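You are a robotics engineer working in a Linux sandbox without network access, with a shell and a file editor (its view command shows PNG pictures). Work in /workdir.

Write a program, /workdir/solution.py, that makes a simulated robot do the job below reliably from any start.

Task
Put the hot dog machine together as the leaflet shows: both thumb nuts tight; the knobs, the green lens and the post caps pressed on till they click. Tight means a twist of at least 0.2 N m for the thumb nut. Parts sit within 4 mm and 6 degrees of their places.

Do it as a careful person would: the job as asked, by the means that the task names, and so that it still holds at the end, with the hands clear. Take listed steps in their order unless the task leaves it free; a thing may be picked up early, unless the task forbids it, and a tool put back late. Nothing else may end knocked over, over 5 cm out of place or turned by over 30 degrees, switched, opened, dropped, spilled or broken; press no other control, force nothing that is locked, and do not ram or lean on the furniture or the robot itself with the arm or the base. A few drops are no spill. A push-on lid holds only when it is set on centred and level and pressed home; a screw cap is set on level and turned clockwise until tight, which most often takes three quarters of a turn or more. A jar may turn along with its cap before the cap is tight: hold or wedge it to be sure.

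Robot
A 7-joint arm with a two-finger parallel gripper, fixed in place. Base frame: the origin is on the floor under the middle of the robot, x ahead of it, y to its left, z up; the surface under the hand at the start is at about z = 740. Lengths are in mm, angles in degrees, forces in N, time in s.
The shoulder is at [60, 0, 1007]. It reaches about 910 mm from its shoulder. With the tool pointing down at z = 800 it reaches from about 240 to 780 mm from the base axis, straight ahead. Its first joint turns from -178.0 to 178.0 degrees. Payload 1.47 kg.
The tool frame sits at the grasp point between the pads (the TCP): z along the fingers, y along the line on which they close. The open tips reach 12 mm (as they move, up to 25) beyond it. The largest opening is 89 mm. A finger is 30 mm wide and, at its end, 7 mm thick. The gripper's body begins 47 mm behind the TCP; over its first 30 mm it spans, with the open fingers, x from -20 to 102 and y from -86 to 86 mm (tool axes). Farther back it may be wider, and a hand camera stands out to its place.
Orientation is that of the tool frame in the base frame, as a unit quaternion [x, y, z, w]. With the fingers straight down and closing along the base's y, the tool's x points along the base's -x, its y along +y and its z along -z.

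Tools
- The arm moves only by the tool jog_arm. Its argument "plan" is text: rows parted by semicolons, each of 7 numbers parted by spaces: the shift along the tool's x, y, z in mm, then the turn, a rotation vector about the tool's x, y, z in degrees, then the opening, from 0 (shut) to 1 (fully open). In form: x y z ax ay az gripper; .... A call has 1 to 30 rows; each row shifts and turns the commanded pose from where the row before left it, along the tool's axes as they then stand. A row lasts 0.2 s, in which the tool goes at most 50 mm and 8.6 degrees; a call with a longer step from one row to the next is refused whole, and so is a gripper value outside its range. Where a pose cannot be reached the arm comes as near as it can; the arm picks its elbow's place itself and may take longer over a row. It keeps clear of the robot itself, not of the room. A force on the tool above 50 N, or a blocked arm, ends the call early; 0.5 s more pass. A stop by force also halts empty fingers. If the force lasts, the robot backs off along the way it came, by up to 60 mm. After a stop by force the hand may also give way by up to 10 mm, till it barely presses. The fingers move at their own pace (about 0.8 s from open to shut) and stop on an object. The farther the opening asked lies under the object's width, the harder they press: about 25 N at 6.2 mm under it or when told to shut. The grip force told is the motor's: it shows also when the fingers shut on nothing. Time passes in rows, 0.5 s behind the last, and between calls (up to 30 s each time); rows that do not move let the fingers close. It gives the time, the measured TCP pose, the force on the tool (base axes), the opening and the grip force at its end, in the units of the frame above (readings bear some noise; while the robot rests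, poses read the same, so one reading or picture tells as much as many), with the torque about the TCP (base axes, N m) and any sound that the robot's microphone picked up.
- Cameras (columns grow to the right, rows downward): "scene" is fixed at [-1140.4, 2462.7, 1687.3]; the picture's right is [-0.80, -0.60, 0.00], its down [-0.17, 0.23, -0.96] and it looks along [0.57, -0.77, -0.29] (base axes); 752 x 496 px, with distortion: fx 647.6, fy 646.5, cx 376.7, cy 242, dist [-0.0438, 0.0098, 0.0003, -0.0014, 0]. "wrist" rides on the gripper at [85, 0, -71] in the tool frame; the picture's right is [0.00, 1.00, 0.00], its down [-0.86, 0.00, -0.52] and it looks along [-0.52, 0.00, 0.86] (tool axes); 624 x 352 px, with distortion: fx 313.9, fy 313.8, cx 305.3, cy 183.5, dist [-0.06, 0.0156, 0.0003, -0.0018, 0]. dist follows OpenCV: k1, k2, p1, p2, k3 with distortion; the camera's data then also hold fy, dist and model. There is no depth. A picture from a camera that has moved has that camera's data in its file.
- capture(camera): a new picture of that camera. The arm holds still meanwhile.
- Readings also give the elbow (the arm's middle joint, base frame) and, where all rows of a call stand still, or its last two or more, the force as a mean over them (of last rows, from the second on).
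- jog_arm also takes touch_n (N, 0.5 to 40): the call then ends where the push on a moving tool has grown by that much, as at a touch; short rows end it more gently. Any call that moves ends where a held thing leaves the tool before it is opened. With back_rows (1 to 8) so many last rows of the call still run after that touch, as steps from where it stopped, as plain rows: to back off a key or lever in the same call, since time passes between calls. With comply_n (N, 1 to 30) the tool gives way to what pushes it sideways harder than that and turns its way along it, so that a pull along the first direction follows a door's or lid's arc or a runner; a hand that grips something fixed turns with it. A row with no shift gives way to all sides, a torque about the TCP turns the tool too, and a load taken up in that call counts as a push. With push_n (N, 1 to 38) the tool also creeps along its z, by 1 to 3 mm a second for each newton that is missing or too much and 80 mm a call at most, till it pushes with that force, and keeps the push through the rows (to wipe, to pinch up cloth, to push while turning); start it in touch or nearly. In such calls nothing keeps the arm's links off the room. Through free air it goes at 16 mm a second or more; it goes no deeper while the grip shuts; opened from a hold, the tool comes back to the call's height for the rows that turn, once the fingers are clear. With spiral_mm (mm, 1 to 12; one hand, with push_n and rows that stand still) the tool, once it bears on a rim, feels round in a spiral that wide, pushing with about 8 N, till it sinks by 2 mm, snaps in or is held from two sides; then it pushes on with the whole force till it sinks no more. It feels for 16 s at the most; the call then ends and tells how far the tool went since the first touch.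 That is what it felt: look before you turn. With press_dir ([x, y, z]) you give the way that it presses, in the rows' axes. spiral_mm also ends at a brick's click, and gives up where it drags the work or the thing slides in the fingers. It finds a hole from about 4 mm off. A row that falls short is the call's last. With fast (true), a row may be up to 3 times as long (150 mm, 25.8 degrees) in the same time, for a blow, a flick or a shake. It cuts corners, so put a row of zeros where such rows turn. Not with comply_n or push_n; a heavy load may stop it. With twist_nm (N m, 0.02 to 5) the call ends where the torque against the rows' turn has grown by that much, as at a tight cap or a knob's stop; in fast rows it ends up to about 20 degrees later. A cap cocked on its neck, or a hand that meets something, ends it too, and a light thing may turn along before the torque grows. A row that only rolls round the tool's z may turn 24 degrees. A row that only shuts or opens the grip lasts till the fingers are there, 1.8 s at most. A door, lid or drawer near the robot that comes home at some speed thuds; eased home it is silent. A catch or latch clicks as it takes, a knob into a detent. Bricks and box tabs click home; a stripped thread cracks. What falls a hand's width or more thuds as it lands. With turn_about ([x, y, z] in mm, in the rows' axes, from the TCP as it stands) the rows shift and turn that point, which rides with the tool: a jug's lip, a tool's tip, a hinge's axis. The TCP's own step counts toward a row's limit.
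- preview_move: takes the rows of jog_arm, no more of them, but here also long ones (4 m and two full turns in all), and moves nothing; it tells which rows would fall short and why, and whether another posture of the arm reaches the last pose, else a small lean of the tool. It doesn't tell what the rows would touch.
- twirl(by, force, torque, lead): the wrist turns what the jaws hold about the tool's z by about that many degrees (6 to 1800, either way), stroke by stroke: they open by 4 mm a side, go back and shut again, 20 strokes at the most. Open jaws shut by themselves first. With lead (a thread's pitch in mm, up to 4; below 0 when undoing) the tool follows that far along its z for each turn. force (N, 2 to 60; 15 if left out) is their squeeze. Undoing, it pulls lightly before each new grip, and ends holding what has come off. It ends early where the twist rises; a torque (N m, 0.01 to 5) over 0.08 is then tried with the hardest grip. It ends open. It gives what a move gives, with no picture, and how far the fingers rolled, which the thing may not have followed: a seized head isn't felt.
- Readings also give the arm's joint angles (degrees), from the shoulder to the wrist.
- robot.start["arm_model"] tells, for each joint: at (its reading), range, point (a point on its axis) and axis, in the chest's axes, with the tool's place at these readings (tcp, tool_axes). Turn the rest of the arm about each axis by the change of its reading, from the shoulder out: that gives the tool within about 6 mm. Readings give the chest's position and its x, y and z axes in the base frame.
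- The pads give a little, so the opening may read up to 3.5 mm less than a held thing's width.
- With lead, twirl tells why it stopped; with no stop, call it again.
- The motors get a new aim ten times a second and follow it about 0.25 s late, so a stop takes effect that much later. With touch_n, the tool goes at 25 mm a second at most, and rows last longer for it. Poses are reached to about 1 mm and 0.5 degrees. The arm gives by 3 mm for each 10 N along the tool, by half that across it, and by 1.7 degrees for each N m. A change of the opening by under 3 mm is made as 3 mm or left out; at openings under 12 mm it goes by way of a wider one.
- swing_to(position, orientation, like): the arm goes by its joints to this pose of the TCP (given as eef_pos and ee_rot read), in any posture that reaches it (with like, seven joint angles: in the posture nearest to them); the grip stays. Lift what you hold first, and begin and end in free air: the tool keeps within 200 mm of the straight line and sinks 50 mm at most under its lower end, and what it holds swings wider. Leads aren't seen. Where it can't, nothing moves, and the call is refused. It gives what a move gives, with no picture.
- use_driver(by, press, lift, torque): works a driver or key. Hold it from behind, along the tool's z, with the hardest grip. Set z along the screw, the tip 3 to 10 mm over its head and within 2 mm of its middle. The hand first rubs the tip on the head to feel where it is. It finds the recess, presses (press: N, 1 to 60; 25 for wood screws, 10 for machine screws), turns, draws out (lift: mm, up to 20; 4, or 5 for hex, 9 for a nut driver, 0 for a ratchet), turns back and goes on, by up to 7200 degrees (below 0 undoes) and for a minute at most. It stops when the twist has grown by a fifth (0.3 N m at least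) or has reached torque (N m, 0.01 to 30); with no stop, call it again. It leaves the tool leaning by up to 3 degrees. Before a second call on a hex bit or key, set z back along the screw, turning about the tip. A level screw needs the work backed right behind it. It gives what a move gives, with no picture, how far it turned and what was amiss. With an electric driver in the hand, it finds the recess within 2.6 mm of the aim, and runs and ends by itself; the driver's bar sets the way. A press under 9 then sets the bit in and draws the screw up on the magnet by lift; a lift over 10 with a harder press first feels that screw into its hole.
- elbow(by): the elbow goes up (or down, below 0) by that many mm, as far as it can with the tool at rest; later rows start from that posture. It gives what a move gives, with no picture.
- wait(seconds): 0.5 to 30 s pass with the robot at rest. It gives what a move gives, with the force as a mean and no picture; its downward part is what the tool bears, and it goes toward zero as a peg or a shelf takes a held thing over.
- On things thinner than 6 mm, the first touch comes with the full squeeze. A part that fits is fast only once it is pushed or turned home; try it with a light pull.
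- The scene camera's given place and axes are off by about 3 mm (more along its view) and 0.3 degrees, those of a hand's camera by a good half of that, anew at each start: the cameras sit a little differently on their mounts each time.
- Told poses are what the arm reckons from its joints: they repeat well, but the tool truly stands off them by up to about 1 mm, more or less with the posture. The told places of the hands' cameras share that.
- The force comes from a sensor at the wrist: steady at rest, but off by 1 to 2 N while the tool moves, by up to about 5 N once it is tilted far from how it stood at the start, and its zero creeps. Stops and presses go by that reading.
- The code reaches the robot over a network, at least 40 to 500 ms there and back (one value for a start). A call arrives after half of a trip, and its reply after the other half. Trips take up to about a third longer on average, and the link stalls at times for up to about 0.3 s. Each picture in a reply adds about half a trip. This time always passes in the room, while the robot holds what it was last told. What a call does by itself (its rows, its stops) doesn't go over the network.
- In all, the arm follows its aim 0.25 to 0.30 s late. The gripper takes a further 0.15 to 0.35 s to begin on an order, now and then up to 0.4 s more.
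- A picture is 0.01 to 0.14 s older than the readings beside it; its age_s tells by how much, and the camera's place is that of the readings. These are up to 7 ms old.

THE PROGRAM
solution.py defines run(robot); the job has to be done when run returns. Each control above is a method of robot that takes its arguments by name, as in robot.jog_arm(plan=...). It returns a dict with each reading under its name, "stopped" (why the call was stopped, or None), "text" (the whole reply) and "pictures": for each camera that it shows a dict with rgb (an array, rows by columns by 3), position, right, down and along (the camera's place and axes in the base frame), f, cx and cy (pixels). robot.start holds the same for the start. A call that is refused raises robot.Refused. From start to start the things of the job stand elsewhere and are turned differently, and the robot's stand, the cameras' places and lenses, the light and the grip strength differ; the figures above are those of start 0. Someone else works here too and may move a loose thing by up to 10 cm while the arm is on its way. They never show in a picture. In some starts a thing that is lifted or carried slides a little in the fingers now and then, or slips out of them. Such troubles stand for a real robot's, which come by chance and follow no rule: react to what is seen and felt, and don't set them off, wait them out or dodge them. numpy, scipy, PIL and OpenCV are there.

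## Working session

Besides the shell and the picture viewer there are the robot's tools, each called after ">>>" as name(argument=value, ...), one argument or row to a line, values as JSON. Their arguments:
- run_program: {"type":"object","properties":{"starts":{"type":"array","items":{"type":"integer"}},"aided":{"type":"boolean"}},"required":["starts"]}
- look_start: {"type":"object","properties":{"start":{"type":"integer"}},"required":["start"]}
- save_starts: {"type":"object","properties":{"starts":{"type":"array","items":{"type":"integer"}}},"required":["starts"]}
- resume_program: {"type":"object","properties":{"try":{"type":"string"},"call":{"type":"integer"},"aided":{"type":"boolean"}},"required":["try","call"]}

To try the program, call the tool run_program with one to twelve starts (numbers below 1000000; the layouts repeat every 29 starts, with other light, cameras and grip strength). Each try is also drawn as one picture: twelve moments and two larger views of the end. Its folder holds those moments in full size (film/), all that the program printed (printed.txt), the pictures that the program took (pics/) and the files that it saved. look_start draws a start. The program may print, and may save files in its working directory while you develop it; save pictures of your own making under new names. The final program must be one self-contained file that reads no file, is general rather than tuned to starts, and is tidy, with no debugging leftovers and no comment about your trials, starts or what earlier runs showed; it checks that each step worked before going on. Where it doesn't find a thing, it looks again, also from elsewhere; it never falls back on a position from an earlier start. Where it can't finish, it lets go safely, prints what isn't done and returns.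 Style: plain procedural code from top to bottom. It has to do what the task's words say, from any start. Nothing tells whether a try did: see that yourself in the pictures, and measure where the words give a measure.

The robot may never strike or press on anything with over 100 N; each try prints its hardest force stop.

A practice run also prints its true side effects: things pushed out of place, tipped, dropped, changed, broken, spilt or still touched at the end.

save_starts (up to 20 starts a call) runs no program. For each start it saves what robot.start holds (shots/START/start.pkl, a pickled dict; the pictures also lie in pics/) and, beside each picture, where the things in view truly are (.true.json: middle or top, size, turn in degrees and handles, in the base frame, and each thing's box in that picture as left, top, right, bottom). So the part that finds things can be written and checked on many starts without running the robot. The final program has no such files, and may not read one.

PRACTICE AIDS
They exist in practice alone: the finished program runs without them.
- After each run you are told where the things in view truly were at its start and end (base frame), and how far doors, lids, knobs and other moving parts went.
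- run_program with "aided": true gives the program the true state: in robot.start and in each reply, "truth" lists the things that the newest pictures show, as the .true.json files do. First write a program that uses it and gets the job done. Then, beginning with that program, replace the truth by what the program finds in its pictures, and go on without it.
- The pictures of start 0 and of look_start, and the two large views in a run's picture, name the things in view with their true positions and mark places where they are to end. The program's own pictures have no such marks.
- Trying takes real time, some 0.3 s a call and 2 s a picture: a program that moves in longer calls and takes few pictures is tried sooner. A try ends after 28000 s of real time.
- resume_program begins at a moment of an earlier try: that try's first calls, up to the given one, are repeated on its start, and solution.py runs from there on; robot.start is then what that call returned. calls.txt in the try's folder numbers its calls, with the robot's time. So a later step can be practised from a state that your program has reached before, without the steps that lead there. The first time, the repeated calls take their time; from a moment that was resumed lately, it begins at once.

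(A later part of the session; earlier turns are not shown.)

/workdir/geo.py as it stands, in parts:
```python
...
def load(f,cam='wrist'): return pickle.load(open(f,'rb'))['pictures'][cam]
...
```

```bash
cd /workdir && cat src/d_find.py src/e_plan.py
```

```text
# ---------------------------------------------------------------- finding things

def patch(x0, x1, y0, y1):
    return np.stack(np.meshgrid(np.arange(x0, x1 + 0.1, 2), np.arange(y0, y1 + 0.1, 2)), -1).reshape(-1, 2)


def fourfold(points):
    return np.vstack([points * signs for signs in product((-1, 1), repeat=2)])


def ring(inner, outer):
    points = patch(-outer, outer, -outer, outer)
    return points[np.abs(np.hypot(*points.T) - (inner + outer) / 2) <= (outer - inner) / 2]


def bar(colour, height, length, width):
    """The look of a long thing: its colour on it, also at its ends, and not beside it on either side."""
    x, y = length / 2, width / 2
    return [(colour, height, fourfold(patch(0, x - 3, 0, y - 3))), (colour, height, fourfold(patch(x - 40, x - 3, 0, y - 3))),
            ('not ' + colour, height, patch(-x, x, y + 6, y + 10)), ('not ' + colour, height, patch(-x, x, -y - 10, -y - 6))]


# How each kind looks from above: the turns to try, and colours that are there (or not) at a height and at points of it.
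LOOKS = {
    'machine': (360, [('red', 85, fourfold(patch(146, 162, 0, 86))), ('red', 54, patch(-120, 120, -154, -110)),
                      ('not red', 54, fourfold(patch(0, 90, 0, 50))), ('not red', 54, patch(-160, 160, -190, -176))]),
    'leaflet': (360, [('steel', 8, patch(-200, 200, 6, 14)), ('table', 0, patch(-200, 200, -20, -8)),
                      ('red', 24, patch(120, 190, 8, 14)), ('table', 0, patch(222, 236, 0, 30))]),
    'holder': (180, bar('wood', 8, 410, 36) + [('not wood', 8, fourfold(patch(212, 240, 0, 14)))]),
    'rack': (180, [('wood', 16, patch(-76, -68, -118, 118)), ('wood', 16, patch(68, 76, -118, 118)),
                   ('not wood', 16, fourfold(patch(88, 100, 0, 118)))]),
    'tray': (180, bar('dark', 12, 242, 162) + [('steel', 26, patch(-30, 30, -2, 2))]),
    'cover': (180, bar('dark', 20, 190, 42)[:2] + [('not dark', 20, fourfold(patch(0, 94, 26, 30))), ('not dark', 20, fourfold(patch(102, 108, 0, 14)))]),
    'roller': (180, bar('steel', 12, 215, 24) + [('not steel', 12, fourfold(patch(114, 140, 10, 14)))]),
    'strip': (180, bar('white', 28, 176, 12) + [('not white', 28, fourfold(patch(96, 116, 0, 4)))]),
    'knob': (1, [('dark', 16, ring(12, 16)), ('steel', 20, ring(0, 6)), ('not dark', 8, ring(26, 30))]),
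    'nut': (1, [('brass', 12, ring(6, 10)), ('not brass', 8, ring(20, 24))]),
    'cap': (1, [('red', 12, ring(0, 10)), ('not red', 8, ring(20, 24)), ('not red', 8, ring(26, 40))]),
    'lens': (1, [('green', 12, ring(0, 6)), ('not green', 8, ring(16, 20))]),
}
# How a part may rest in the outline that was found for it.
RESTS = {'cover': [shift(y=-7), turn(z=180) @ shift(y=-7)], 'roller': [shift(x, 0, 12) for x in (0, -7, 7)]}
STANDING_SPREAD = {'post': [3, 3, 0, 1, 1, 0], 'pane': [2, 1, 0, 3, 0, 0.7]}
HOLDER_SLOTS = {'post': [frame(-187, 0, 8), frame(187, 0, 8, 180)], 'pane': [frame(z=8)]}
# The heights at which a post may come to stand: table, holder, rack, panel and cover.
FOOTINGS = (0, 8, 23, 55, 108)
ALIKE = [('tray', 'cover', 'knob'), ('strip', 'roller', 'post', 'pane'), ('machine', 'cap')]
MOUNT_SPREAD = [2, 2, 3, 0.2, 0.2, 0.2]


def outlines(view, shape, pose):
    """For each solid of a shape, how high it reaches and its outline in the picture."""
    clouds = [moved(pose, skin_points([solid], 12)) for solid in shape]
    return [(cloud[:, 2].max(), cv2.convexHull(project(view, cloud).astype(np.int32))) for cloud in clouds]


def known_in(view, sought):
    """For each pixel, how high the known thing reaches that it shows, and whether that has the colour of the kind that is sought."""
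    alike = next((kinds for kinds in ALIKE if sought in kinds), (sought,)) + ('leaflet',)
    solids = [(top, outline, thing.kind) for thing in now.things[1:] for top, outline in outlines(view, SHAPES[thing.kind], thing.pose)]
    solids += [(2000, outline, 'finger') for _, outline in outlines(view, finger_shape(view.opening), view.tool)]
    tops, same = np.zeros((2,) + view.image.shape[:2], np.float32)
    for top, outline, kind in sorted(solids, key=lambda solid: solid[0]):
        cv2.fillConvexPoly(tops, outline, top)
        if kind in alike or kind != 'pane':
            cv2.fillConvexPoly(same, outline, kind in alike)
    return np.where(cv2.dilate(tops, np.ones((7, 7))) == 2000, 2000, tops), cv2.dilate(same, np.ones((7, 7)))


def colours_of(view):
    """For each colour, how much each pixel has it, judged against the table's own colour."""
    red, green, blue = np.log((view.image + 4) / (now.table_colour + 4)).transpose(2, 0, 1).astype(np.float32)
    light, warm, cool = (red + green + blue) / 3, red - green, blue - green

    def ramp(values, none, full):
        return np.clip((values - none) / (full - none), 0, 1)

    grey = ramp(cool, 0.04, 0.1) * ramp(warm, 0.2, 0.1)
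    return {'red': ramp(warm, 0.2, 0.4) * ramp(cool, -0.3, -0.15), 'green': ramp(warm, -0.2, -0.4),
            'brass': ramp(cool, -0.4, -0.6) * ramp(warm, 0.5, 0.35), 'wood': ramp(warm, 0.07, 0.14) * ramp(warm, 0.45, 0.3) * ramp(cool, -0.04, -0.12),
            'dark': ramp(light + 0.3 * (1 - grey), -0.15, -0.45) * ramp(warm, 0.3, 0.15), 'steel': grey * ramp(light, -0.75, -0.45),
            'pale': grey * ramp(light, -0.3, 0.2), 'white': grey * ramp(light, 0.2, 0.45), 'table': ramp(np.hypot(warm, cool), 0.13, 0.08)}


def clues(view, sought):
    """The picture's colours, with that of a sought part dimmed where a known thing explains it, and the known things' heights."""
    colours, (tops, same) = colours_of(view), known_in(view, sought)
    if sought in ROUGH_LOOKS:
        colours[colour_of(sought)] *= 1 - 0.8 * same
    return colours, tops


def chart(views, middle, half, cell, sought=None):
    """A square of the table round the middle, on which the pictures' colours are laid out at any height."""
    steps = np.arange(-half, half + 1, cell)
    grid = np.stack(np.meshgrid(middle[0] + steps, middle[1] + steps, [TABLE]), -1)[:, :, 0]
    return SimpleNamespace(views=views, grid=grid, cell=cell, clues=[clues(view, sought) for view in views], layers={})


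def layer(area, colour, height):
    """How much each cell has a colour in the mean of the pictures that show it; for its lack, one picture is proof enough."""
    if (colour, height) not in area.layers:
        name, shares, seen = colour.split()[-1], [], []
        for view, (colours, tops) in zip(area.views, area.clues):
            pixels = project(view, area.grid + [0, 0, height]).astype(np.float32)
            shares.append(sample(colours[name], pixels))
            seen.append(cv2.remap(tops, pixels, None, cv2.INTER_NEAREST, borderValue=2000) < TABLE + height + 12)
        shares, seen = np.array(shares), np.array(seen)
        area.layers[name, height] = (shares * seen).sum(0) / np.maximum(seen.sum(0), 1, dtype=np.float32)
        area.layers['not ' + name, height] = np.where(seen.any(0), ((1 - shares) * seen).max(0), np.float32(0.7))
    return area.layers[colour, height]


def candidates(area, look, heights=(0,), possible=1.0):
    """The poses at which the colours match a look, each with its score, from the best one down."""
    turns, terms = look
    reach = max(np.abs(points).max() for _, _, points in terms)
    best, best_yaw, best_height = np.zeros((3,) + area.grid.shape[:2])
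    possible = possible * (np.abs(np.linalg.norm(area.grid[..., :2] - SHOULDER[:2], axis=2) - 560) < 400)
    for yaw in np.arange(0, turns, np.degrees(1.5 * area.cell / reach)):
        scores = [possible] * len(heights)
        for colour, height, points in terms:
            cells = np.round(points @ turn(z=yaw)[:2, :2].T / area.cell).astype(int)
            low = np.minimum(cells.min(0), 0)
            kernel = np.zeros(np.maximum(cells.max(0), 0)[::-1] - low[::-1] + 1, np.float32)
            np.add.at(kernel, tuple((cells - low).T[::-1]), 1 / len(cells))
            scores = [score * cv2.filter2D(layer(area, colour, height + raised), -1, kernel, anchor=(-low).tolist(), borderType=cv2.BORDER_CONSTANT)
                      for score, raised in zip(scores, heights)]
        for score, raised in zip(scores, heights):
            best_yaw[score > best], best_height[score > best] = yaw, raised
            best = np.maximum(best, score)
    while best.max() > 0.03:
        at = np.unravel_index(best.argmax(), best.shape)
        pose = frame(*area.grid[at] + [0, 0, best_height[at]], best_yaw[at])
        yield best[at], pose
        best[(np.abs(moved(np.linalg.inv(pose), area.grid)[..., :2]) < np.abs(terms[0][2]).max(0) + [14, 7]).all(2)] = 0


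def new_thing(kind, pose, square=True):
    """A thing is square when it rests upright and level on the table or in its holder."""
    return SimpleNamespace(kind=kind, pose=pose, square=square, examined=False, done=False)


def flat_spread(kind, far=4.0):
    """How far a thing that rests on something level may be off."""
    return [far, far, 0, 0, 0, 0 if kind in ROUND else far / 2]


def overlaps(thing, depth=0.0):
    core = [(axis, np.minimum(low + 5, (low + high) / 2), np.maximum(high - 5, (low + high) / 2)) for axis, low, high in SHAPES[thing.kind]]
    return clearance(thing.pose, skin_points(core, 8), ('rack', 'holder', *HOLDER_SLOTS) if thing.kind == 'holder' else ('rack', 'holder')) < -depth


def find(area, kind, wanted, heights=(0,)):
    """Adds up to so many new upright things of the kind to the known ones, by their colours and then by their edges."""
    options, found, rests = [], [], RESTS.get(kind, [np.eye(4)])
    on_table = cv2.blur(layer(area, 'table', 0), (200 // area.cell,) * 2) > 0.08
    for height in heights:
        free = (pose for pose in candidates(area, LOOKS[kind], [height], on_table) if not overlaps(new_thing(kind, pose[1] @ rests[0])))
        for (score, pose), rest in product(islice(free, wanted + 4), rests):
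            thing = new_thing(kind, pose @ rest)
            if score > 0.06:
                thing.pose, quality = fit(area.views, thing, flat_spread(kind))
                options.append((score * quality ** 3, quality, thing))
    for merit, quality, thing in sorted(options, key=lambda option: -option[0]):
        if len(found) < wanted and quality > 0.3 and merit > 0.015 and not overlaps(thing):
            found.append(thing)
            now.things.append(thing)
    return found


# ---------------------------------------------------------------- parts that may lie in any way

def blob(colour, inner, outer):
    """The look of a small thing: its colour on it, and not on any side of it."""
    around = ring(outer + 9, outer + 13)
    return 1, [(colour, 0, ring(inner, outer))] + [('not ' + colour, 0, around[around @ way > 0.7 * outer + 7]) for way in fourfold(np.array([[0.7, 0.7]]))]


def streak(colour, length, width):
    return 180, bar(colour, 0, length, width) + [('not ' + colour, 0, fourfold(patch(length / 2 + 8, length / 2 + 14, 0, width / 2)))]


def leaning_post(slope):
    """The look of a post that rises at a slope."""
    spots = [(round(along * np.sin(np.radians(slope)), -1), along * np.cos(np.radians(slope))) for along in (0, -58, 58)]
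    return 360, ([('steel', rise, ring(0, 5) + [run, 0]) for rise, run in spots]
                 + [('not steel', rise, ring(0, 3) + [run, side]) for (rise, run), side in product(spots[1:], (-20, 20))])


# How each kind looks round its middle, however it lies.
ROUGH_LOOKS = {
    'tray': (180, [('dark', 0, fourfold(patch(0, 118, 10, 78))), ('steel', 13, patch(-34, 34, -2, 2)), ('not steel', 13, fourfold(patch(0, 60, 14, 30)))]),
    'strip': streak('pale', 176, 16),
    'roller': (180, bar('steel', 0, 215, 24) + [('not steel', 0, fourfold(patch(114, 140, 10, 14)))]),
    'cover': streak('dark', 190, 38),
    'nut': blob('brass', 0, 8),
    'lens': blob('green', 0, 4),
    'knob': blob('dark', 11, 15),
    'post': streak('steel', 150, 18),
    'cap': blob('red', 0, 8),
}
# The turns about its middle that take an upright part to the ways in which it can lie.
ON_SIDE = [turn(z=yaw) @ turn(y=90) for yaw in range(0, 360, 45)]
LIES = {kind: [turn(), turn(x=180)] + ON_SIDE for kind in ROUND} | {
    'tray': [turn()],
    'strip': [shift(x) @ turn(x=roll) for x in (0, -11, 11) for roll in (0, 90, -90)],
    'roller': [shift(x) for x in (0, -6, 6)],
    'cover': [side @ turn(x=roll) for side in (turn(), turn(z=180)) for roll in (0, -45, 90, 180)],
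    'post': [shift(x) @ side for x in (0, -8, 8) for side in ON_SIDE[::4]],
}


def colour_of(kind):
    return ROUGH_LOOKS[kind][1][0][0]


def coloured(views, part):
    """How much of what the pictures would show of the part has its colour."""
    shares = []
    for view in views:
        points = skin_of(part.kind)
        points = moved(part.pose, points[~hidden(SHAPES[part.kind], points, moved(np.linalg.inv(part.pose), eye_of(view)))])
        pixels = project(view, points + 0.15 * (middle_of(part.kind, part.pose) - points) * (part.kind in ROUND))[in_sight(view, points, part)]
        shares += list(sample(clues(view, part.kind)[0][colour_of(part.kind)], pixels[None])[0]) if len(pixels) else []
    return np.mean(shares) if shares else 0.0


def settle(views, kind, middle, windows=(9, 6, 4, 3, 2, 1.5)):
    """The way of lying round a middle that best fits the pictures: how well it does, and the part."""
    options, centre = [], shift(*-np.mean(bounds(kind), 0))
    yaw, slope = (15, 15) if kind in ROUND else (3, 5)
    for lie in LIES[kind]:
        pose = middle @ lie @ centre
        levels = [resting(kind, pose, height) for height in (TABLE, TABLE + 12)[:1 + (kind == 'roller')]]
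        for level in levels:
            if abs(level[2, 3] - pose[2, 3]) < 25:
                part = new_thing(kind, level, square=tilt_of(level) < 1)
                part.pose, quality = fit(views, part, [5, 5, 0, 0, 0, yaw], windows, pivot=shift(*middle_of(kind, level)))
                options.append((quality + 0.05, part))
        for tip in (0,) if middle[2, 3] < TABLE + 25 else (0, -2 * slope, 2 * slope):
            part = new_thing(kind, middle @ turn(y=tip) @ lie @ centre, square=False)
            part.pose, quality = fit(views, part, [5, 5, 6, 15 * (kind != 'roller'), slope, yaw], windows, pivot=middle)
            if all(np.abs(moved(part.pose - level, skin_of(kind))[:, 2]).max() > 4.5 for level in levels):
                options.append((quality, part))
    for quality, part in sorted(options, key=lambda option: -option[0]):
        if not overlaps(part, 4) and moved(part.pose, skin_of(kind))[:, 2].min() > TABLE - 4:
            return quality * min(coloured(views, part) / 0.3, 1), part
    return 0.0, None


def upright_posts(area):
    """Where a post may stand upright; it mirrors what is round it, and only its top shows as steel."""
    for footing in FOOTINGS:
        tops = takewhile(lambda option: option[0] > 0.5, candidates(area, blob('steel', 0, 6), [footing + 150]))
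        feet = (shift(z=-150) @ top for _, top in tops if within_table(top[:3, 3]) > -25)
        borne = (foot for foot in feet if not footing or clearance(foot, np.zeros((1, 3))) < 5)
        yield from islice((foot for foot in borne if not overlaps(new_thing('post', foot))), 4)


def sift(area, kind, spot):
    """Yields the likeliest places of a part that is not among the known ones; the nearer the spot, the likelier."""
    forward, doubtful = turn(z=now.ahead)[:2, 0], []
    likely = area.grid[..., :2] @ forward > (now.outline @ forward).min() - 25
    if spot is not None:
        likely = likely / (1 + ((area.grid[..., :2] - spot[:2]) ** 2).sum(2) / 350 ** 2)
    searches = [(0, [12]), (0, range(20, 150, 10))]
    if kind == 'post':
        searches += [(30, range(40, 150, 10)), (50, range(60, 150, 10))]
    for slope, heights in searches:
        found = candidates(area, leaning_post(slope) if slope else ROUGH_LOOKS[kind], heights, likely)
        free = (option for option in found if clearance(option[1], np.eye(3)[[2]] * 3, ('rack', 'holder')) > -4.5)
        for score, middle in islice(free, 2 if slope else 4):
            quality, part = settle(area.views, kind, middle @ turn(y=-slope), (7, 4, 2.5, 1.5))
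            if quality > 0.33:
                middle = frame(*middle_of(kind, part.pose), yaw_of(middle)) @ turn(y=-slope)
                if quality > 0.65:
                    yield middle
                else:
                    doubtful.append((score ** 0.5 * quality ** 2, middle))
    yield from (middle for _, middle in sorted(doubtful, key=lambda option: -option[0]))


# ---------------------------------------------------------------- grips

# Where a part is gripped: its width there, the middle of the grip in the part's frame, and how the hand is turned in that frame.
ACROSS, BACK_ACROSS, LENGTHWISE, BY_FACES = (0, 0, 0), (0, 0, 180), (0, 0, 90), (90, 0, 0)
SITES = {
    'tray': [(12, (0, 0, 16), ACROSS)],
    'strip': [(12, (x, 0, 21), ACROSS) for x in (24, -24)],
    'roller': [(24, (x, 0, 0), ACROSS) for x in (0, 25, -25)],
    'cover': [(42, (0, 7, 18), way) for way in (ACROSS, BACK_ACROSS)],
    'nut': [(25.4, (0, 0, 9.2), ACROSS)],
    'lens': [(16, (0, 0, 5.4), ACROSS)],
    'knob': [(33.6, (0, 0, 7.2), ACROSS)],
    'post': [(18, (0, 0, 130), way) for way in (ACROSS, BACK_ACROSS)],
    'pane': [(4, (0, 0, 92), ACROSS)],
    'cap': [(25, (0, 0, 7.2), ACROSS)],
}
# More sites, which only serve to bring a part into the open or to set it upright.
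SPARE_SITES = {
    'strip': [(12, (x, 0, 19), ACROSS) for x in (56, -56)] + [(24.4, (x, 0, 22), LENGTHWISE) for x in (18, -18, 54, -54)]
             + [(28, (x, 0, 14), BY_FACES) for x in (18, -18, 54, -54)],
    'roller': [(24, (x, 0, 0), ACROSS) for x in (50, -50)],
    'cover': [(42, (x, 7, 18), way) for x in (55, -55) for way in (ACROSS, BACK_ACROSS)]
             + [(23, (x, -2.7, 11.5), BY_FACES) for x in (0, 55, -55)] + [(22.5, (x, -2.7, 9), ACROSS) for x in (0, 55, -55)],
    'post': [(18, (0, 0, z), ACROSS) for z in (70, 50, 36, 130)],
    'nut': [(14.4, (0, 0, 7.2), BY_FACES)],
    'lens': [(14, (0, 0, 7), BY_FACES)],
    'knob': [(20, (0, 0, 10), BY_FACES)],
    'cap': [(16.2, (0, 0, 8.1), BY_FACES)],
}
FALLEN_POST_SITES = [(18, (0, 0, z), ACROSS) for z in (90, 110)]
# How high above its seat a part first meets the machine or the holder, and how high it stands once it has found its way in.
ENTRY = {'tray': 26, 'strip': 10, 'roller': 12, 'cover': 36, 'nut': 13, 'lens': 9, 'knob': 12, 'post': 22, 'pane': 124, 'cap': 11, 'holder': 22}
ENTERED = {'cover': 4.5, 'nut': 6, 'knob': 4, 'lens': 4, 'cap': 2.5}
PAD = np.stack(np.meshgrid(np.arange(-12.5, 13), [1], np.arange(-30, -2)), -1).reshape(-1, 3)


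def same_turns(part):
    """The turns that leave a part as it was; which way the groove of a lying post faces is not known."""
    step = 15 if part.kind in ROUND else {'cover': 360, 'post': 360 if part.square else 90}.get(part.kind, 180)
    return [turn(z=angle) @ turn(x=roll) for angle in range(0, 360, step) for roll in ((0, -10, 10, -20, 20) if part.kind == 'roller' else (0,))]


@lru_cache(None)
def grips_at(kind, site, pitch):
    """The grips on a site at one pitch: their cost, the tool's pose in the part's frame, and the gaps that leave the part free."""
    (width, spot, way), grips = site, []
    pads = [PAD * [1, s * (width / 2 - 0.35), 1] + [0, 0, tip_depth(width)] for s in (-1, 1)]
    for bite, aside in product((8, 6.7, 5.4, 3.6, 2, 0.5), (0, 9, -9)):
        hand = shift(*spot) @ turn(*way) @ downward(0, pitch) @ shift(aside, 0, bite - tip_depth(width))
        area = min((distance_to(SHAPES[kind], moved(hand, pad)) < 0).sum() for pad in pads)
        gaps = [gap for gap in (8, 5, 3.5, 2.2) if area > 9 and distance_to(SHAPES[kind], moved(hand, hand_points(width + 2 * gap))).min() > 0.5]
        if gaps:
            grips.append((70 / area ** 0.5 + 0.7 * (8 - bite) + abs(aside) / 4 + abs(spot[0]) / 5, hand, gaps))
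    return grips


def obscured(tool, part):
    """Whether another thing stands between the camera and what is between the fingers."""
    ends = np.array([(tool @ CAMERA)[:3, 3], (tool @ shift(z=20))[:3, 3]])
    for thing in now.things:
        local = moved(np.linalg.inv(thing.pose), ends)
        near = (local.max(0) > bounds(thing.kind)[0]).all() and (local.min(0) < bounds(thing.kind)[1]).all()
        if near and thing is not part and thing.kind not in ('rack', 'holder') and hidden(SHAPES[thing.kind], local[1:], local[0])[0]:
            return True
    return False


def best_pose(poses, part, width, gaps, floor, load=np.zeros((0, 3))):
    """Of the poses, the handiest for the hand opened round the part: its cost, the pose and the opening."""
    ranked = [((wrist_roll(pose) / 130) ** 2 + lean_of(pose) / 4 + 5 * obscured(pose, part) + now.chance.uniform(0, now.daring), pose)
              for pose in poses if lean_of(pose) < 62 and in_reach(pose, 4) and over_table(pose, width) > floor]
    best = None
    for (cost, pose), gap in product(sorted(ranked, key=lambda option: option[0]), gaps):
        cost += 10 / (gap + 0.5) - 10 / (max(gaps) + 0.5)
        if not best or cost + 1 < best[0]:
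            room = clearance(pose, np.vstack([hand_points(width + 2 * gap), load]), [part])
            cost += (9 + 4 * now.daring) / (1 + max(room, 0))
            if room > 0.3 and (not best or cost < best[0]):
                best = cost, pose, width + 2 * gap
    return best


def best_put(part, hand, width, targets, on_table):
    """The handiest of the targets for a part in this grip: its cost and the part's pose."""
    rise = shift(z=ENTERED.get(part.kind, 0) + 1.5)
    load = moved(np.linalg.inv(hand), skin_of(part.kind) if on_table else np.zeros((0, 3)))
    put = best_pose([rise @ target @ hand for target in targets], part, width, (1.5,), -3, load)
    return put and (put[0], np.linalg.inv(rise) @ put[1] @ np.linalg.inv(hand))


def plan_grip(part, targets, on_table):
    """The handiest grip that suits both the part where it lies and one of the targets."""
    picks, options, best = [part.pose @ same for same in same_turns(part)], [], None
    sites = (FALLEN_POST_SITES if part.kind == 'post' and not part.square else SITES[part.kind]) + SPARE_SITES.get(part.kind, []) * on_table
    dislikes = now.chance.uniform(0, 2 * now.daring, len(sites))
    for (site, dislike), pitch in product(zip(sites, dislikes), np.arange(-180, 180, 7.5)):
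        hand = turn(*site[2]) @ downward(0, pitch)
        leans = [min(lean_of(pose @ hand) for pose in poses) for poses in (picks, targets)]
        if leans[0] < 54 and leans[1] < (61 if on_table or tilt_of(part.pose) > 45 else 31):
            options += [(cost + dislike + sum(leans) / 4, cost + dislike, site[0], hand, gaps) for cost, hand, gaps in grips_at(part.kind, site, pitch)]
    for least, cost, width, hand, gaps in sorted(options, key=lambda option: option[0]):
        if best and least + 5 > best.cost:
            break
        pick = best_pose([pose @ hand for pose in picks], part, width, gaps, 1.2)
        put = pick and best_put(part, hand, width, targets, on_table)
        if put and (not best or cost + pick[0] + put[0] < best.cost):
            best = SimpleNamespace(cost=cost + pick[0] + put[0], part=part, width=width, opening=pick[2], hand=hand,
                                   pick=np.linalg.inv(part.pose) @ pick[1], place=put[1])
    return best


def plan_fitting(part, place):
    """A plan that takes a part to its place; a post had better not be carried across the machine."""
    plan = plan_grip(part, [place @ same for same in same_turns(part)], False)
    if plan and part.kind == 'post':
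        plan.cost += apart(part.pose, place) / 20
    return plan


def table_spots(kind, tilts):
    """Poses for a part on the patch of table that the tray has left free."""
    centre = shift(*-np.mean(bounds(kind), 0))
    return [resting(kind, now.free_patch @ frame(x, 0, 0, angle) @ (turn(x=tilt) if kind in ('strip', 'cover') else turn(y=tilt)) @ centre)
            for x, angle, tilt in product((0, -50, 50), range(0, 360, 30), tilts)]


def tilts_for(part):
    """The tilts to set a part down with, the best first: it falls upright from the small ones, and the others are a step toward that."""
    if part.kind == 'post' or (part.kind in ROUND and tilt_of(part.pose) > 115):
        return [(90, -90), (100, -100), (180,)][:2 + (part.kind != 'post')]
    more = {'strip': [(12, -12), (90, -90)], 'cover': [(37,), (90,), (121,), (-45,), (180,)], 'roller': [], 'tray': []}
    return [(0,)] + more.get(part.kind, [(12, -12), (24, -24), (90, -90)])


def plan_setting_down(part):
    """A plan that brings the part into the open, and nearer to upright."""
    return next(filter(None, (plan_grip(part, table_spots(part.kind, tilts), True) for tilts in tilts_for(part))), None)


def places():
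    """Where the parts belong in the machine's frame, in the order of the leaflet."""
    return ([('tray', frame(z=50))]
            + [('strip', frame(s * 135.3, 0, 75, 90)) for s in (-1, 1)]
            + [('roller', frame(0, y, 95)) for y in range(-72, 73, 36)]
            + [('cover', frame(s * 150.6, 0, 85, s * 90)) for s in (-1, 1)]
            + [('nut', frame(s * 150.6, 0, 108)) for s in (-1, 1)]
            + [('lens', frame(0, -138, 54))]
            + [('knob', frame(s * 60, -138, 57)) for s in (-1, 1)]
            + [('post', frame(s * 148, -113, 55, 90 + s * 90)) for s in (-1, 1)]
            + [('pane', frame(0, -113, 81))]
            + [('cap', frame(s * 148, -113, 196.4)) for s in (-1, 1)])
```

```bash
cd /workdir && ls runs | tail -12; ls runs/039_start164; grep -n "cap" runs/039_start164/notes.txt | cut -c1-260 | head -50; cat src/zlog.py zlog.py 2>/dev/null | head -120
```

```text
037_start115
038_start115
039_start145
039_start148
039_start149
039_start150
039_start152
039_start153
039_start157
039_start158
039_start164
039_start165
calls.txt
film
film.png
log.pkl
notes.txt
pics
printed.txt
solution.py
15: 25   28  find cap 2/2 [([770, -228, 740], 0), ([625, -572, 740], 0)]
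199:640 1759 == cap at [ 770. -228.  740.] cost 21.2 open 41 roll -161 -10 lean 8 8 fit_part
200:644 1769   fit refit cap v94 [ 1.1 -0.6  0.   0.   0.  -0. ] q0.80
201:648 1774   fit refit cap v95 [ 0.3  0.   0.   0.   0.  -0. ] q0.65
208:666 1812 == cap at [ 625. -572.  740.] cost 36.9 open 41 roll -144 3 lean 30 30 fit_part
209:670 1821   fit refit cap v97 [ 0.4 -0.2  0.   0.   0.  -0. ] q0.62
210:674 1826   fit refit cap v98 [ 1.4 -0.4  0.   0.   0.   0. ] q0.78
225:693 1863 !! MISHAP the cap does not sit right tool [ 296. -178.  984.] open 0.0
228:716 1934  examine cap [ 215. -321.  766.] v102 False q0.00
231:732 1979  examine cap [ 207. -300.  785.] v105 False q0.00
234:746 2018  examine cap [ 215. -332.  752.] v108 False q0.00
237:780 2108  examine cap [ 281. -149.  885.] v120 False q0.14
238:788 2133  examine cap [238. -83. 752.] v123 False q0.00
239:796 2156  examine cap [240. -95. 752.] v126 False q0.00
242:817 2236  examine cap [ 219. -312.  782.] v132 False q0.00
244:830 2273  examine cap [ 210. -319.  758.] v135 False q0.00
246:842 2305  examine cap [ 229. -342.  752.] v138 False q0.00
249:876 2394  examine cap [ 272. -142.  882.] v150 False q0.19
252:896 2466  examine cap [ 230. -343.  756.] v156 False q0.00
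254:908 2498  examine cap [ 234. -324.  779.] v159 False q0.00
255:916 2524  examine cap [385. -76. 796.] v162 False q0.00
258:950 2614  examine cap [ 253. -116.  808.] v174 False q0.19
259:958 2639  examine cap [239. -96. 752.] v177 False q0.00
261:969 2670  examine cap [236. -96. 752.] v180 False q0.00
264:992 2747  examine cap [ 231. -346.  752.] v186 False q0.00
266:1004 2780  examine cap [ 232. -332.  752.] v189 False q0.00
270:1041 2873  examine cap [ 272. -156.  878.] v201 False q0.16
273:1052 2922  examine cap [ 236. -129.  752.] v204 False q0.00
276:1063 2954  examine cap [ 235. -129.  752.] v207 False q0.00
279:1083 3026  examine cap [ 202. -296.  784.] v213 False q0.00
282:1098 3066  examine cap [ 211. -322.  752.] v216 False q0.00
286:1113 3105  examine cap [ 186. -303.  752.] v219 False q0.00
290:1147 3193  examine cap [ 278. -111.  817.] v231 False q0.20


# ===== dev instrumentation =====
import pickle,sys,time,traceback
np.set_printoptions(precision=1,suppress=True,linewidth=220)
LOG=[];LINES=[];NCALL=[0]
def note(*a): LINES.append('%3d %4.0f '%(NCALL[0],now.reply['time_s'])+' '.join(str(x) for x in a))
def _who(n=2): return sys._getframe(n).f_code.co_name
class _Rob:
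    def __init__(s,r): s.r=r;s.start=r.start;s.Refused=r.Refused
    def __getattr__(s,k):
        f=getattr(s.r,k)
        def g(**kw):
            try: r=f(**kw)
            except s.Refused as e:
                note('   REFUSED',k,str(e)[:80],np.array(now.reply['joint angles']),now.aim[:3,3].round());raise
            NCALL[0]+=1
            if k!='capture':
                ex={a:b for a,b in r.items() if a in('heard','fingers rolled','strokes','the tool went since the first touch')}
                if r['stopped'] and not('touch_n' in kw and 'force on the tool changed' in r['stopped']) or ex or 'out of reach' in r['text'] or 'push_n' in kw: note('   .',k,{a:b for a,b in kw.items() if a in('touch_n','push_n','spiral_mm','by')},(r['stopped'] or '')[:90],'REACH %s %s'%(np.array(r['joint angles']).round(),r['text'].split('arm can:')[-1][:70].replace('\n',' ')) if 'out of reach' in r['text'] else '',ex,'F',r['contact_force'],'M',r['moment'],'open',r['opening'])
            return r
        return g
def take_view():
    r=now.robot.capture(camera='wrist');v=make_view(r['pictures']['wrist'],now.reply['eef_pos'],now.reply['opening'])
    tag='%s/%s %s'%(_who(),_who(3),now.target.kind if now.target else '')
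    pic=dict(r['pictures']['wrist']);pic['rgb']=cv2.imencode('.jpg',np.asarray(pic['rgb'])[...,::-1],[1,97,cv2.IMWRITE_JPEG_SAMPLING_FACTOR,cv2.IMWRITE_JPEG_SAMPLING_FACTOR_444])[1]
    LOG.append(dict(tag=tag,call=NCALL[0],pic=pic,tool=v.tool,opening=v.opening,mount=now.mount,truth=r.get('truth'),colour=getattr(now,'table_colour',None),patch=now.free_patch,grip=now.grip,aim=now.aim,joints=now.reply['joint angles'],
        things=[(t.kind,v.tool@now.grasp if t is now.held else t.pose,t is now.held,t.done) for t in now.things],square=[t.square for t in now.things]));v.n=len(LOG)-1
    return v
_fit=fit
def fit(views,thing,spread,*a,**k):
    p0=k.get('start',thing.pose);p,q=_fit(views,thing,spread,*a,**k)
    if _who() not in('find','settle','sift','see_held') and _who(3) not in('<genexpr>','see_held'): note('  fit',_who(),thing.kind,'v%d'%views[-1].n,step_between(p0,p),'q%.2f'%q)
    return p,q
_find=find
def find(area,kind,wanted,*a,**k):
    F=_find(area,kind,wanted,*a,**k);note(' find',kind,'%d/%d'%(len(F),wanted),[(t.pose[:3,3].round().astype(int).tolist(),round(yaw_of(t.pose))) for t in F])
    if len(F)<wanted: print('find',kind,len(F),'of',wanted)
    return F
_exa=examine
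def examine(kind,middle):
    r=_exa(kind,middle);p=now.things[-1];note(' examine',kind,middle[:3,3].round(),'v%d'%(len(LOG)-3),r,*((middle_of(kind,p.pose).round(),'yaw %.0f tilt %.0f'%(yaw_of(p.pose),tilt_of(p.pose)),p.square,'q%.2f'%LASTQ[0]) if r else ('q%.2f'%LASTQ[0],)))
    T=[t for t in LOG[-2]['truth'] or [] if t['name'].endswith(kind) and np.linalg.norm(t['centre']-middle[:3,3])<60]
    if T: note('     truth',[(t['centre'],t['yaw'],t['tilt']) for t in T])
    return r
LASTQ=[0];_set=settle
def settle(*a,**k):
    r=_set(*a,**k);LASTQ[0]=r[0];return r
_pick=pick_up
def pick_up(plan):
    note('==',plan.part.kind,'at',plan.part.pose[:3,3].round(),'cost %.1f open %.0f'%(plan.cost,plan.opening),'roll %.0f %.0f'%(wrist_roll(plan.part.pose@plan.pick),wrist_roll(plan.place@plan.hand)),'lean %.0f %.0f'%(lean_of(plan.part.pose@plan.pick),lean_of(plan.place@plan.hand)),_who());now.dev_place=plan.place
    _pick(plan);note('  held',now.reply['opening'],'F',now.reply['contact_force'])
_sh=see_held
def see_held():
    g=now.grasp;_sh();p=tool_pose()@now.grasp
    T=[(t['centre'],t['yaw'],t['tilt']) for t in LOG[-1]['truth'] or [] if t['name'].endswith(now.held.kind) and np.linalg.norm(t['centre']-middle_of(now.held.kind,p))<40]
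    note('  see_held v%d'%(len(LOG)-1),step_between(g,now.grasp),'mid',middle_of(now.held.kind,p),'tilt %.1f'%tilt_of(p),'truth',T)
_str=straighten
def straighten():
    j=np.array(now.reply['joint angles']).round();p=now.aim[:3,3].round();_str();note('  straighten',_who(),p,j,'->',np.array(now.reply['joint angles']).round())
_sw=push_along
def push_along(*a): note('== stroke',a[0][:3,3].round(),'lean %.0f'%lean_of(a[0]),a[1].round());_sw(*a)
_gt=groove_turn
def groove_turn(*a):
    r=_gt(*a);note('  groove',r);return r
def _after(name):
    f=globals()[name]
    def g(*a,**k):
        r=f(*a,**k)
        if _who()=='press_on': note('  ',name,r,'excess %.1f'%(tool_pose()[2,3]-sys._getframe(1).f_locals['press'][2,3]))
        if now.held and _who()!='pick_up': note('  ',name,r,step_between(now.dev_place,tool_pose()@now.grasp))
        if name=='holds_twist': note('  twist',r,now.reply['moment'],'z %.1f'%(tool_pose()[2,3]-25-now.dev_place[2,3]))
        return r
    globals()[name]=g
for _n in('feel_down','push_down'): _after(_n)
_Mis=Mishap.__init__
def _mi(s,*a): _Mis(s,*a);note('!! MISHAP',*a,'tool',tool_pose()[:3,3].round(),'open',now.reply['opening'])
Mishap.__init__=_mi
_run=run
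def run(robot):
    now.reply=robot.start;t0=time.process_time()
    try: _run(_Rob(robot))
    except Exception: print(traceback.format_exc()[-900:])
    finally:
        print('done',sum(t.done for t in now.things),'calls',NCALL[0],'pics',len(LOG),'cpu %.0f'%(time.process_time()-t0))
        pickle.dump(LOG,open('log.pkl','wb'));open('notes.txt','w').write('\n'.join(LINES)+'\n')
```

```bash
cd /workdir && sed -n 196,226p runs/039_start164/notes.txt | cut -c1-260; grep -h -A14 "== cap" runs/03[2-9]*/notes.txt | grep -E "== cap|excess" | cut -c1-150 | awk '/== cap/{printf "\n%s %s %s | ", $(NF-3),$(NF-2),$(NF-1)} /excess/{printf "%s:%s ", $3,$NF}' | sort | uniq | head -70
```

```text
636 1751    feel_down True excess -0.3
638 1757    REFUSED swing_to it found no way there; nothing moved [ 43.5 -33.4 -16.5 138.5  -6.8  81.1  18.9] [ 320.  116. 1004.]
640 1759   fit view_post post v93 [-0.2 -0.1 -0.   0.  -0.1  0. ] q0.94
640 1759 == cap at [ 770. -228.  740.] cost 21.2 open 41 roll -161 -10 lean 8 8 fit_part
644 1769   fit refit cap v94 [ 1.1 -0.6  0.   0.   0.  -0. ] q0.80
648 1774   fit refit cap v95 [ 0.3  0.   0.   0.   0.  -0. ] q0.65
650 1777   held 24.8 F [0.1, -0.8, 0.3]
653 1791    feel_down True [ 0.4  0.2  1.5  0.  -0.1  0.2]
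658 1798    feel_down True excess 1.5
659 1798    . jog_arm {'push_n': 30}   {'heard': 'snap'} F [-0.6, -0.8, 29.8] M [0.06, -0.4, -0.01] open 0.0
659 1800    push_down None excess -0.5
666 1812   fit view_post post v96 [-0.   0.   0.   0.   0.1  0. ] q0.86
666 1812 == cap at [ 625. -572.  740.] cost 36.9 open 41 roll -144 3 lean 30 30 fit_part
670 1821   fit refit cap v97 [ 0.4 -0.2  0.   0.   0.  -0. ] q0.62
674 1826   fit refit cap v98 [ 1.4 -0.4  0.   0.   0.   0. ] q0.78
676 1829   held 24.8 F [0.4, -0.2, 1.0]
679 1841    feel_down True [ 0.4  0.1  8.2  0.1 -0.1 -0.3]
680 1841    . jog_arm {'push_n': 10, 'spiral_mm': 3} stopped in row 8: it sank and bears again, or is held from two sides; the commanded pose i  {'the tool went since the first touch': [0.0, -0.6, -6.0]} F [0.4, -0.1, -0.1] M [-0.02, 0.04, 0.0] open 24.8
680 1843    push_down None [ 1.7 -0.6  2.   0.2  0.2 -0.1]
685 1850    feel_down True excess 6.1
686 1850    . jog_arm {'push_n': 30}   {} F [-0.4, 0.5, 29.7] M [0.01, -0.04, -0.01] open 0.0
686 1852    push_down None excess 5.3
687 1852    . jog_arm {'push_n': 30}   {} F [-0.4, 0.2, 29.6] M [0.05, -0.04, -0.02] open 0.0
687 1855    push_down None excess 5.3
690 1858    feel_down True excess 6.3
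691 1858    . jog_arm {'push_n': 38}   {} F [0.0, 0.9, 36.6] M [-0.01, -0.02, -0.01] open 0.0
691 1860    push_down None excess 4.5
692 1860    . jog_arm {'push_n': 38}   {} F [-0.1, 0.7, 38.7] M [0.01, -0.04, -0.04] open 0.0
692 1862    push_down None excess 4.5
693 1863 !! MISHAP the cap does not sit right tool [ 296. -178.  984.] open 0.0
700 1877    REFUSED swing_to it found no way there; nothing moved [-20.1 -69.1  -8.1 155.9 -14.1  72.1  17.9] [ 260. -148. 1052.]

lean 0 0 | 
lean 0 0 | feel_down:0.9 push_down:-0.4 
lean 0 0 | feel_down:1.1 push_down:-0.1 
lean 0 0 | feel_down:1.2 push_down:-0.3 
lean 0 0 | feel_down:1.3 push_down:-0.3 
lean 0 0 | feel_down:1.3 push_down:0.0 
lean 0 0 | feel_down:1.4 push_down:0.2 
lean 0 0 | feel_down:1.5 push_down:0.4 
lean 0 0 | feel_down:1.6 push_down:-0.0 
lean 0 0 | feel_down:1.6 push_down:0.2 
lean 0 0 | feel_down:1.6 push_down:1.3 
lean 0 0 | feel_down:1.8 push_down:0.1 
lean 0 0 | feel_down:1.8 push_down:0.3 
lean 23 23 | feel_down:2.3 push_down:-0.0 
lean 30 30 | feel_down:2.7 push_down:0.6 
lean 30 30 | feel_down:6.1 push_down:5.3 push_down:5.3 feel_down:6.3 push_down:4.5 
lean 38 38 | 
lean 8 8 | feel_down:1.3 push_down:-1.1 
lean 8 8 | feel_down:1.5 push_down:-0.5 
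lean 8 8 | feel_down:1.8 push_down:0.4 
```

```bash
cd /workdir && export OMP_NUM_THREADS=1 && python3 - <<'E'
import pickle,numpy as np
L=pickle.load(open('runs/039_start164/log.pkl','rb'))
for i in (93,96,97,99,100,101,102,103,120,121,150):
    T=[(t['name'],t['centre'],t.get('yaw'),t.get('tilt')) for t in L[i]['truth'] or [] if 'cap' in t['name'] or 'post' in t['name']]
    print(i,L[i]['tag'],L[i]['call'],T)
E
sed -n 679,694p runs/039_start164/calls.txt | cut -c1-330
```

```text
93 look_from/look_above cap 640 [('guard post', [312.0, 114.0, 870.0], 88.0, 0), ('guard post', [300.0, -182.0, 870.0], -93.0, 0)]
96 look_from/look_above cap 666 [('guard post', [313.0, 114.0, 870.0], 88.0, 0), ('guard post', [300.0, -182.0, 870.0], -92.0, 0)]
97 look_from/look_above cap 670 [('guard post', [313.0, 114.0, 870.0], 88.0, 0), ('guard post', [300.0, -182.0, 870.0], -92.0, 0)]
99 look_from/look_at  699 [('guard post', [312.0, 114.0, 870.0], 88.0, 0), ('guard post', [300.0, -182.0, 870.0], -92.0, 0)]
100 look_from/look_at  701 [('guard post', [312.0, 114.0, 870.0], 88.0, 0), ('guard post', [300.0, -182.0, 870.0], -92.0, 0)]
101 look_from/look_at  703 [('guard post', [312.0, 114.0, 870.0], 88.0, 0), ('guard post', [300.0, -182.0, 870.0], -92.0, 0)]
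102 look_from/look_at  708 [('guard post', [312.0, 114.0, 870.0], 88.0, 0), ('guard post', [300.0, -182.0, 870.0], -92.0, 0)]
103 look_from/look_at  711 [('guard post', [312.0, 114.0, 870.0], 88.0, 0), ('guard post', [300.0, -182.0, 870.0], -92.0, 0)]
120 look_from/look_at  773 [('guard post', [312.0, 114.0, 870.0], 88.0, 0), ('guard post', [300.0, -182.0, 870.0], -92.0, 0)]
121 look_from/look_at  778 [('guard post', [312.0, 114.0, 870.0], 88.0, 0), ('guard post', [300.0, -182.0, 870.0], -92.0, 0)]
150 look_from/look_at  869 [('guard post', [312.0, 114.0, 870.0], 88.0, 0), ('guard post', [300.0, -182.0, 870.0], -92.0, 0)]
679 1840.8 s jog_arm
680 1843.4 s jog_arm
681 1844.8 s jog_arm
682 1846.2 s jog_arm
683 1847.8 s jog_arm
684 1848.5 s jog_arm
685 1850.2 s jog_arm
686 1852.5 s jog_arm
687 1854.6 s jog_arm
688 1855.6 s jog_arm
689 1856.4 s jog_arm
690 1857.6 s jog_arm
691 1859.8 s jog_arm
692 1862.0 s jog_arm
693 1863.0 s jog_arm
694 1864.1 s jog_arm
```

```bash
cd /workdir && export OMP_NUM_THREADS=1 && cat sh.py | head -30; cat t65.py; python3 sh.py 039_start164 96 99 100 101 120 121 raw c=3
```

```text
from dev import *
a=sys.argv[1:];raw='raw' in a;cols=2;sc=1.5
idx=[]
for x in a[1:]:
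    if x=='raw':continue
    if x.startswith('c='): cols=int(x[2:])
    elif x.startswith('s='): sc=float(x[2:])
    elif x.isdigit(): idx.append(int(x))
    else: idx.append(x)
show(a[0],idx,cols,sc,raw=raw)
from dev import *
L=load_log('039_start164');vs=[restore(l) for l in L[120:123]+L[150:153]]
post=min((t for t in now.things if t.kind=='post'),key=lambda t:t.pose[1,3]);top=top_of(post);print(top)
best=[]
for z in (-8,-4,0):
  for rx,ry in ((0,0),(10,0),(-10,0),(0,10),(0,-10)):
    c=new_thing('cap',shift(*top+[0,0,z])@turn(rx,ry));p,q=fit(vs,c,[3,3,4,10,10,0]);best.append((q,p))
for q,p in sorted(best,key=lambda b:-b[0])[:4]: print(round(q,2),p[:3,3]-top,p[:3,2],tilt_of(p))
c.pose=max(best,key=lambda b:b[0])[1]
ims=[]
for v in vs[:3]:
    im=overlay(v,[c],4);u=(project(v,c.pose[None,:3,3])[0]*4).astype(int);ims.append(np.ascontiguousarray(im[max(u[1]-200,0):u[1]+200,u[0]-200:u[0]+200]))
mont([cv2.resize(i,(400,400)) for i in ims],3,'tmp/a.png',1)
```

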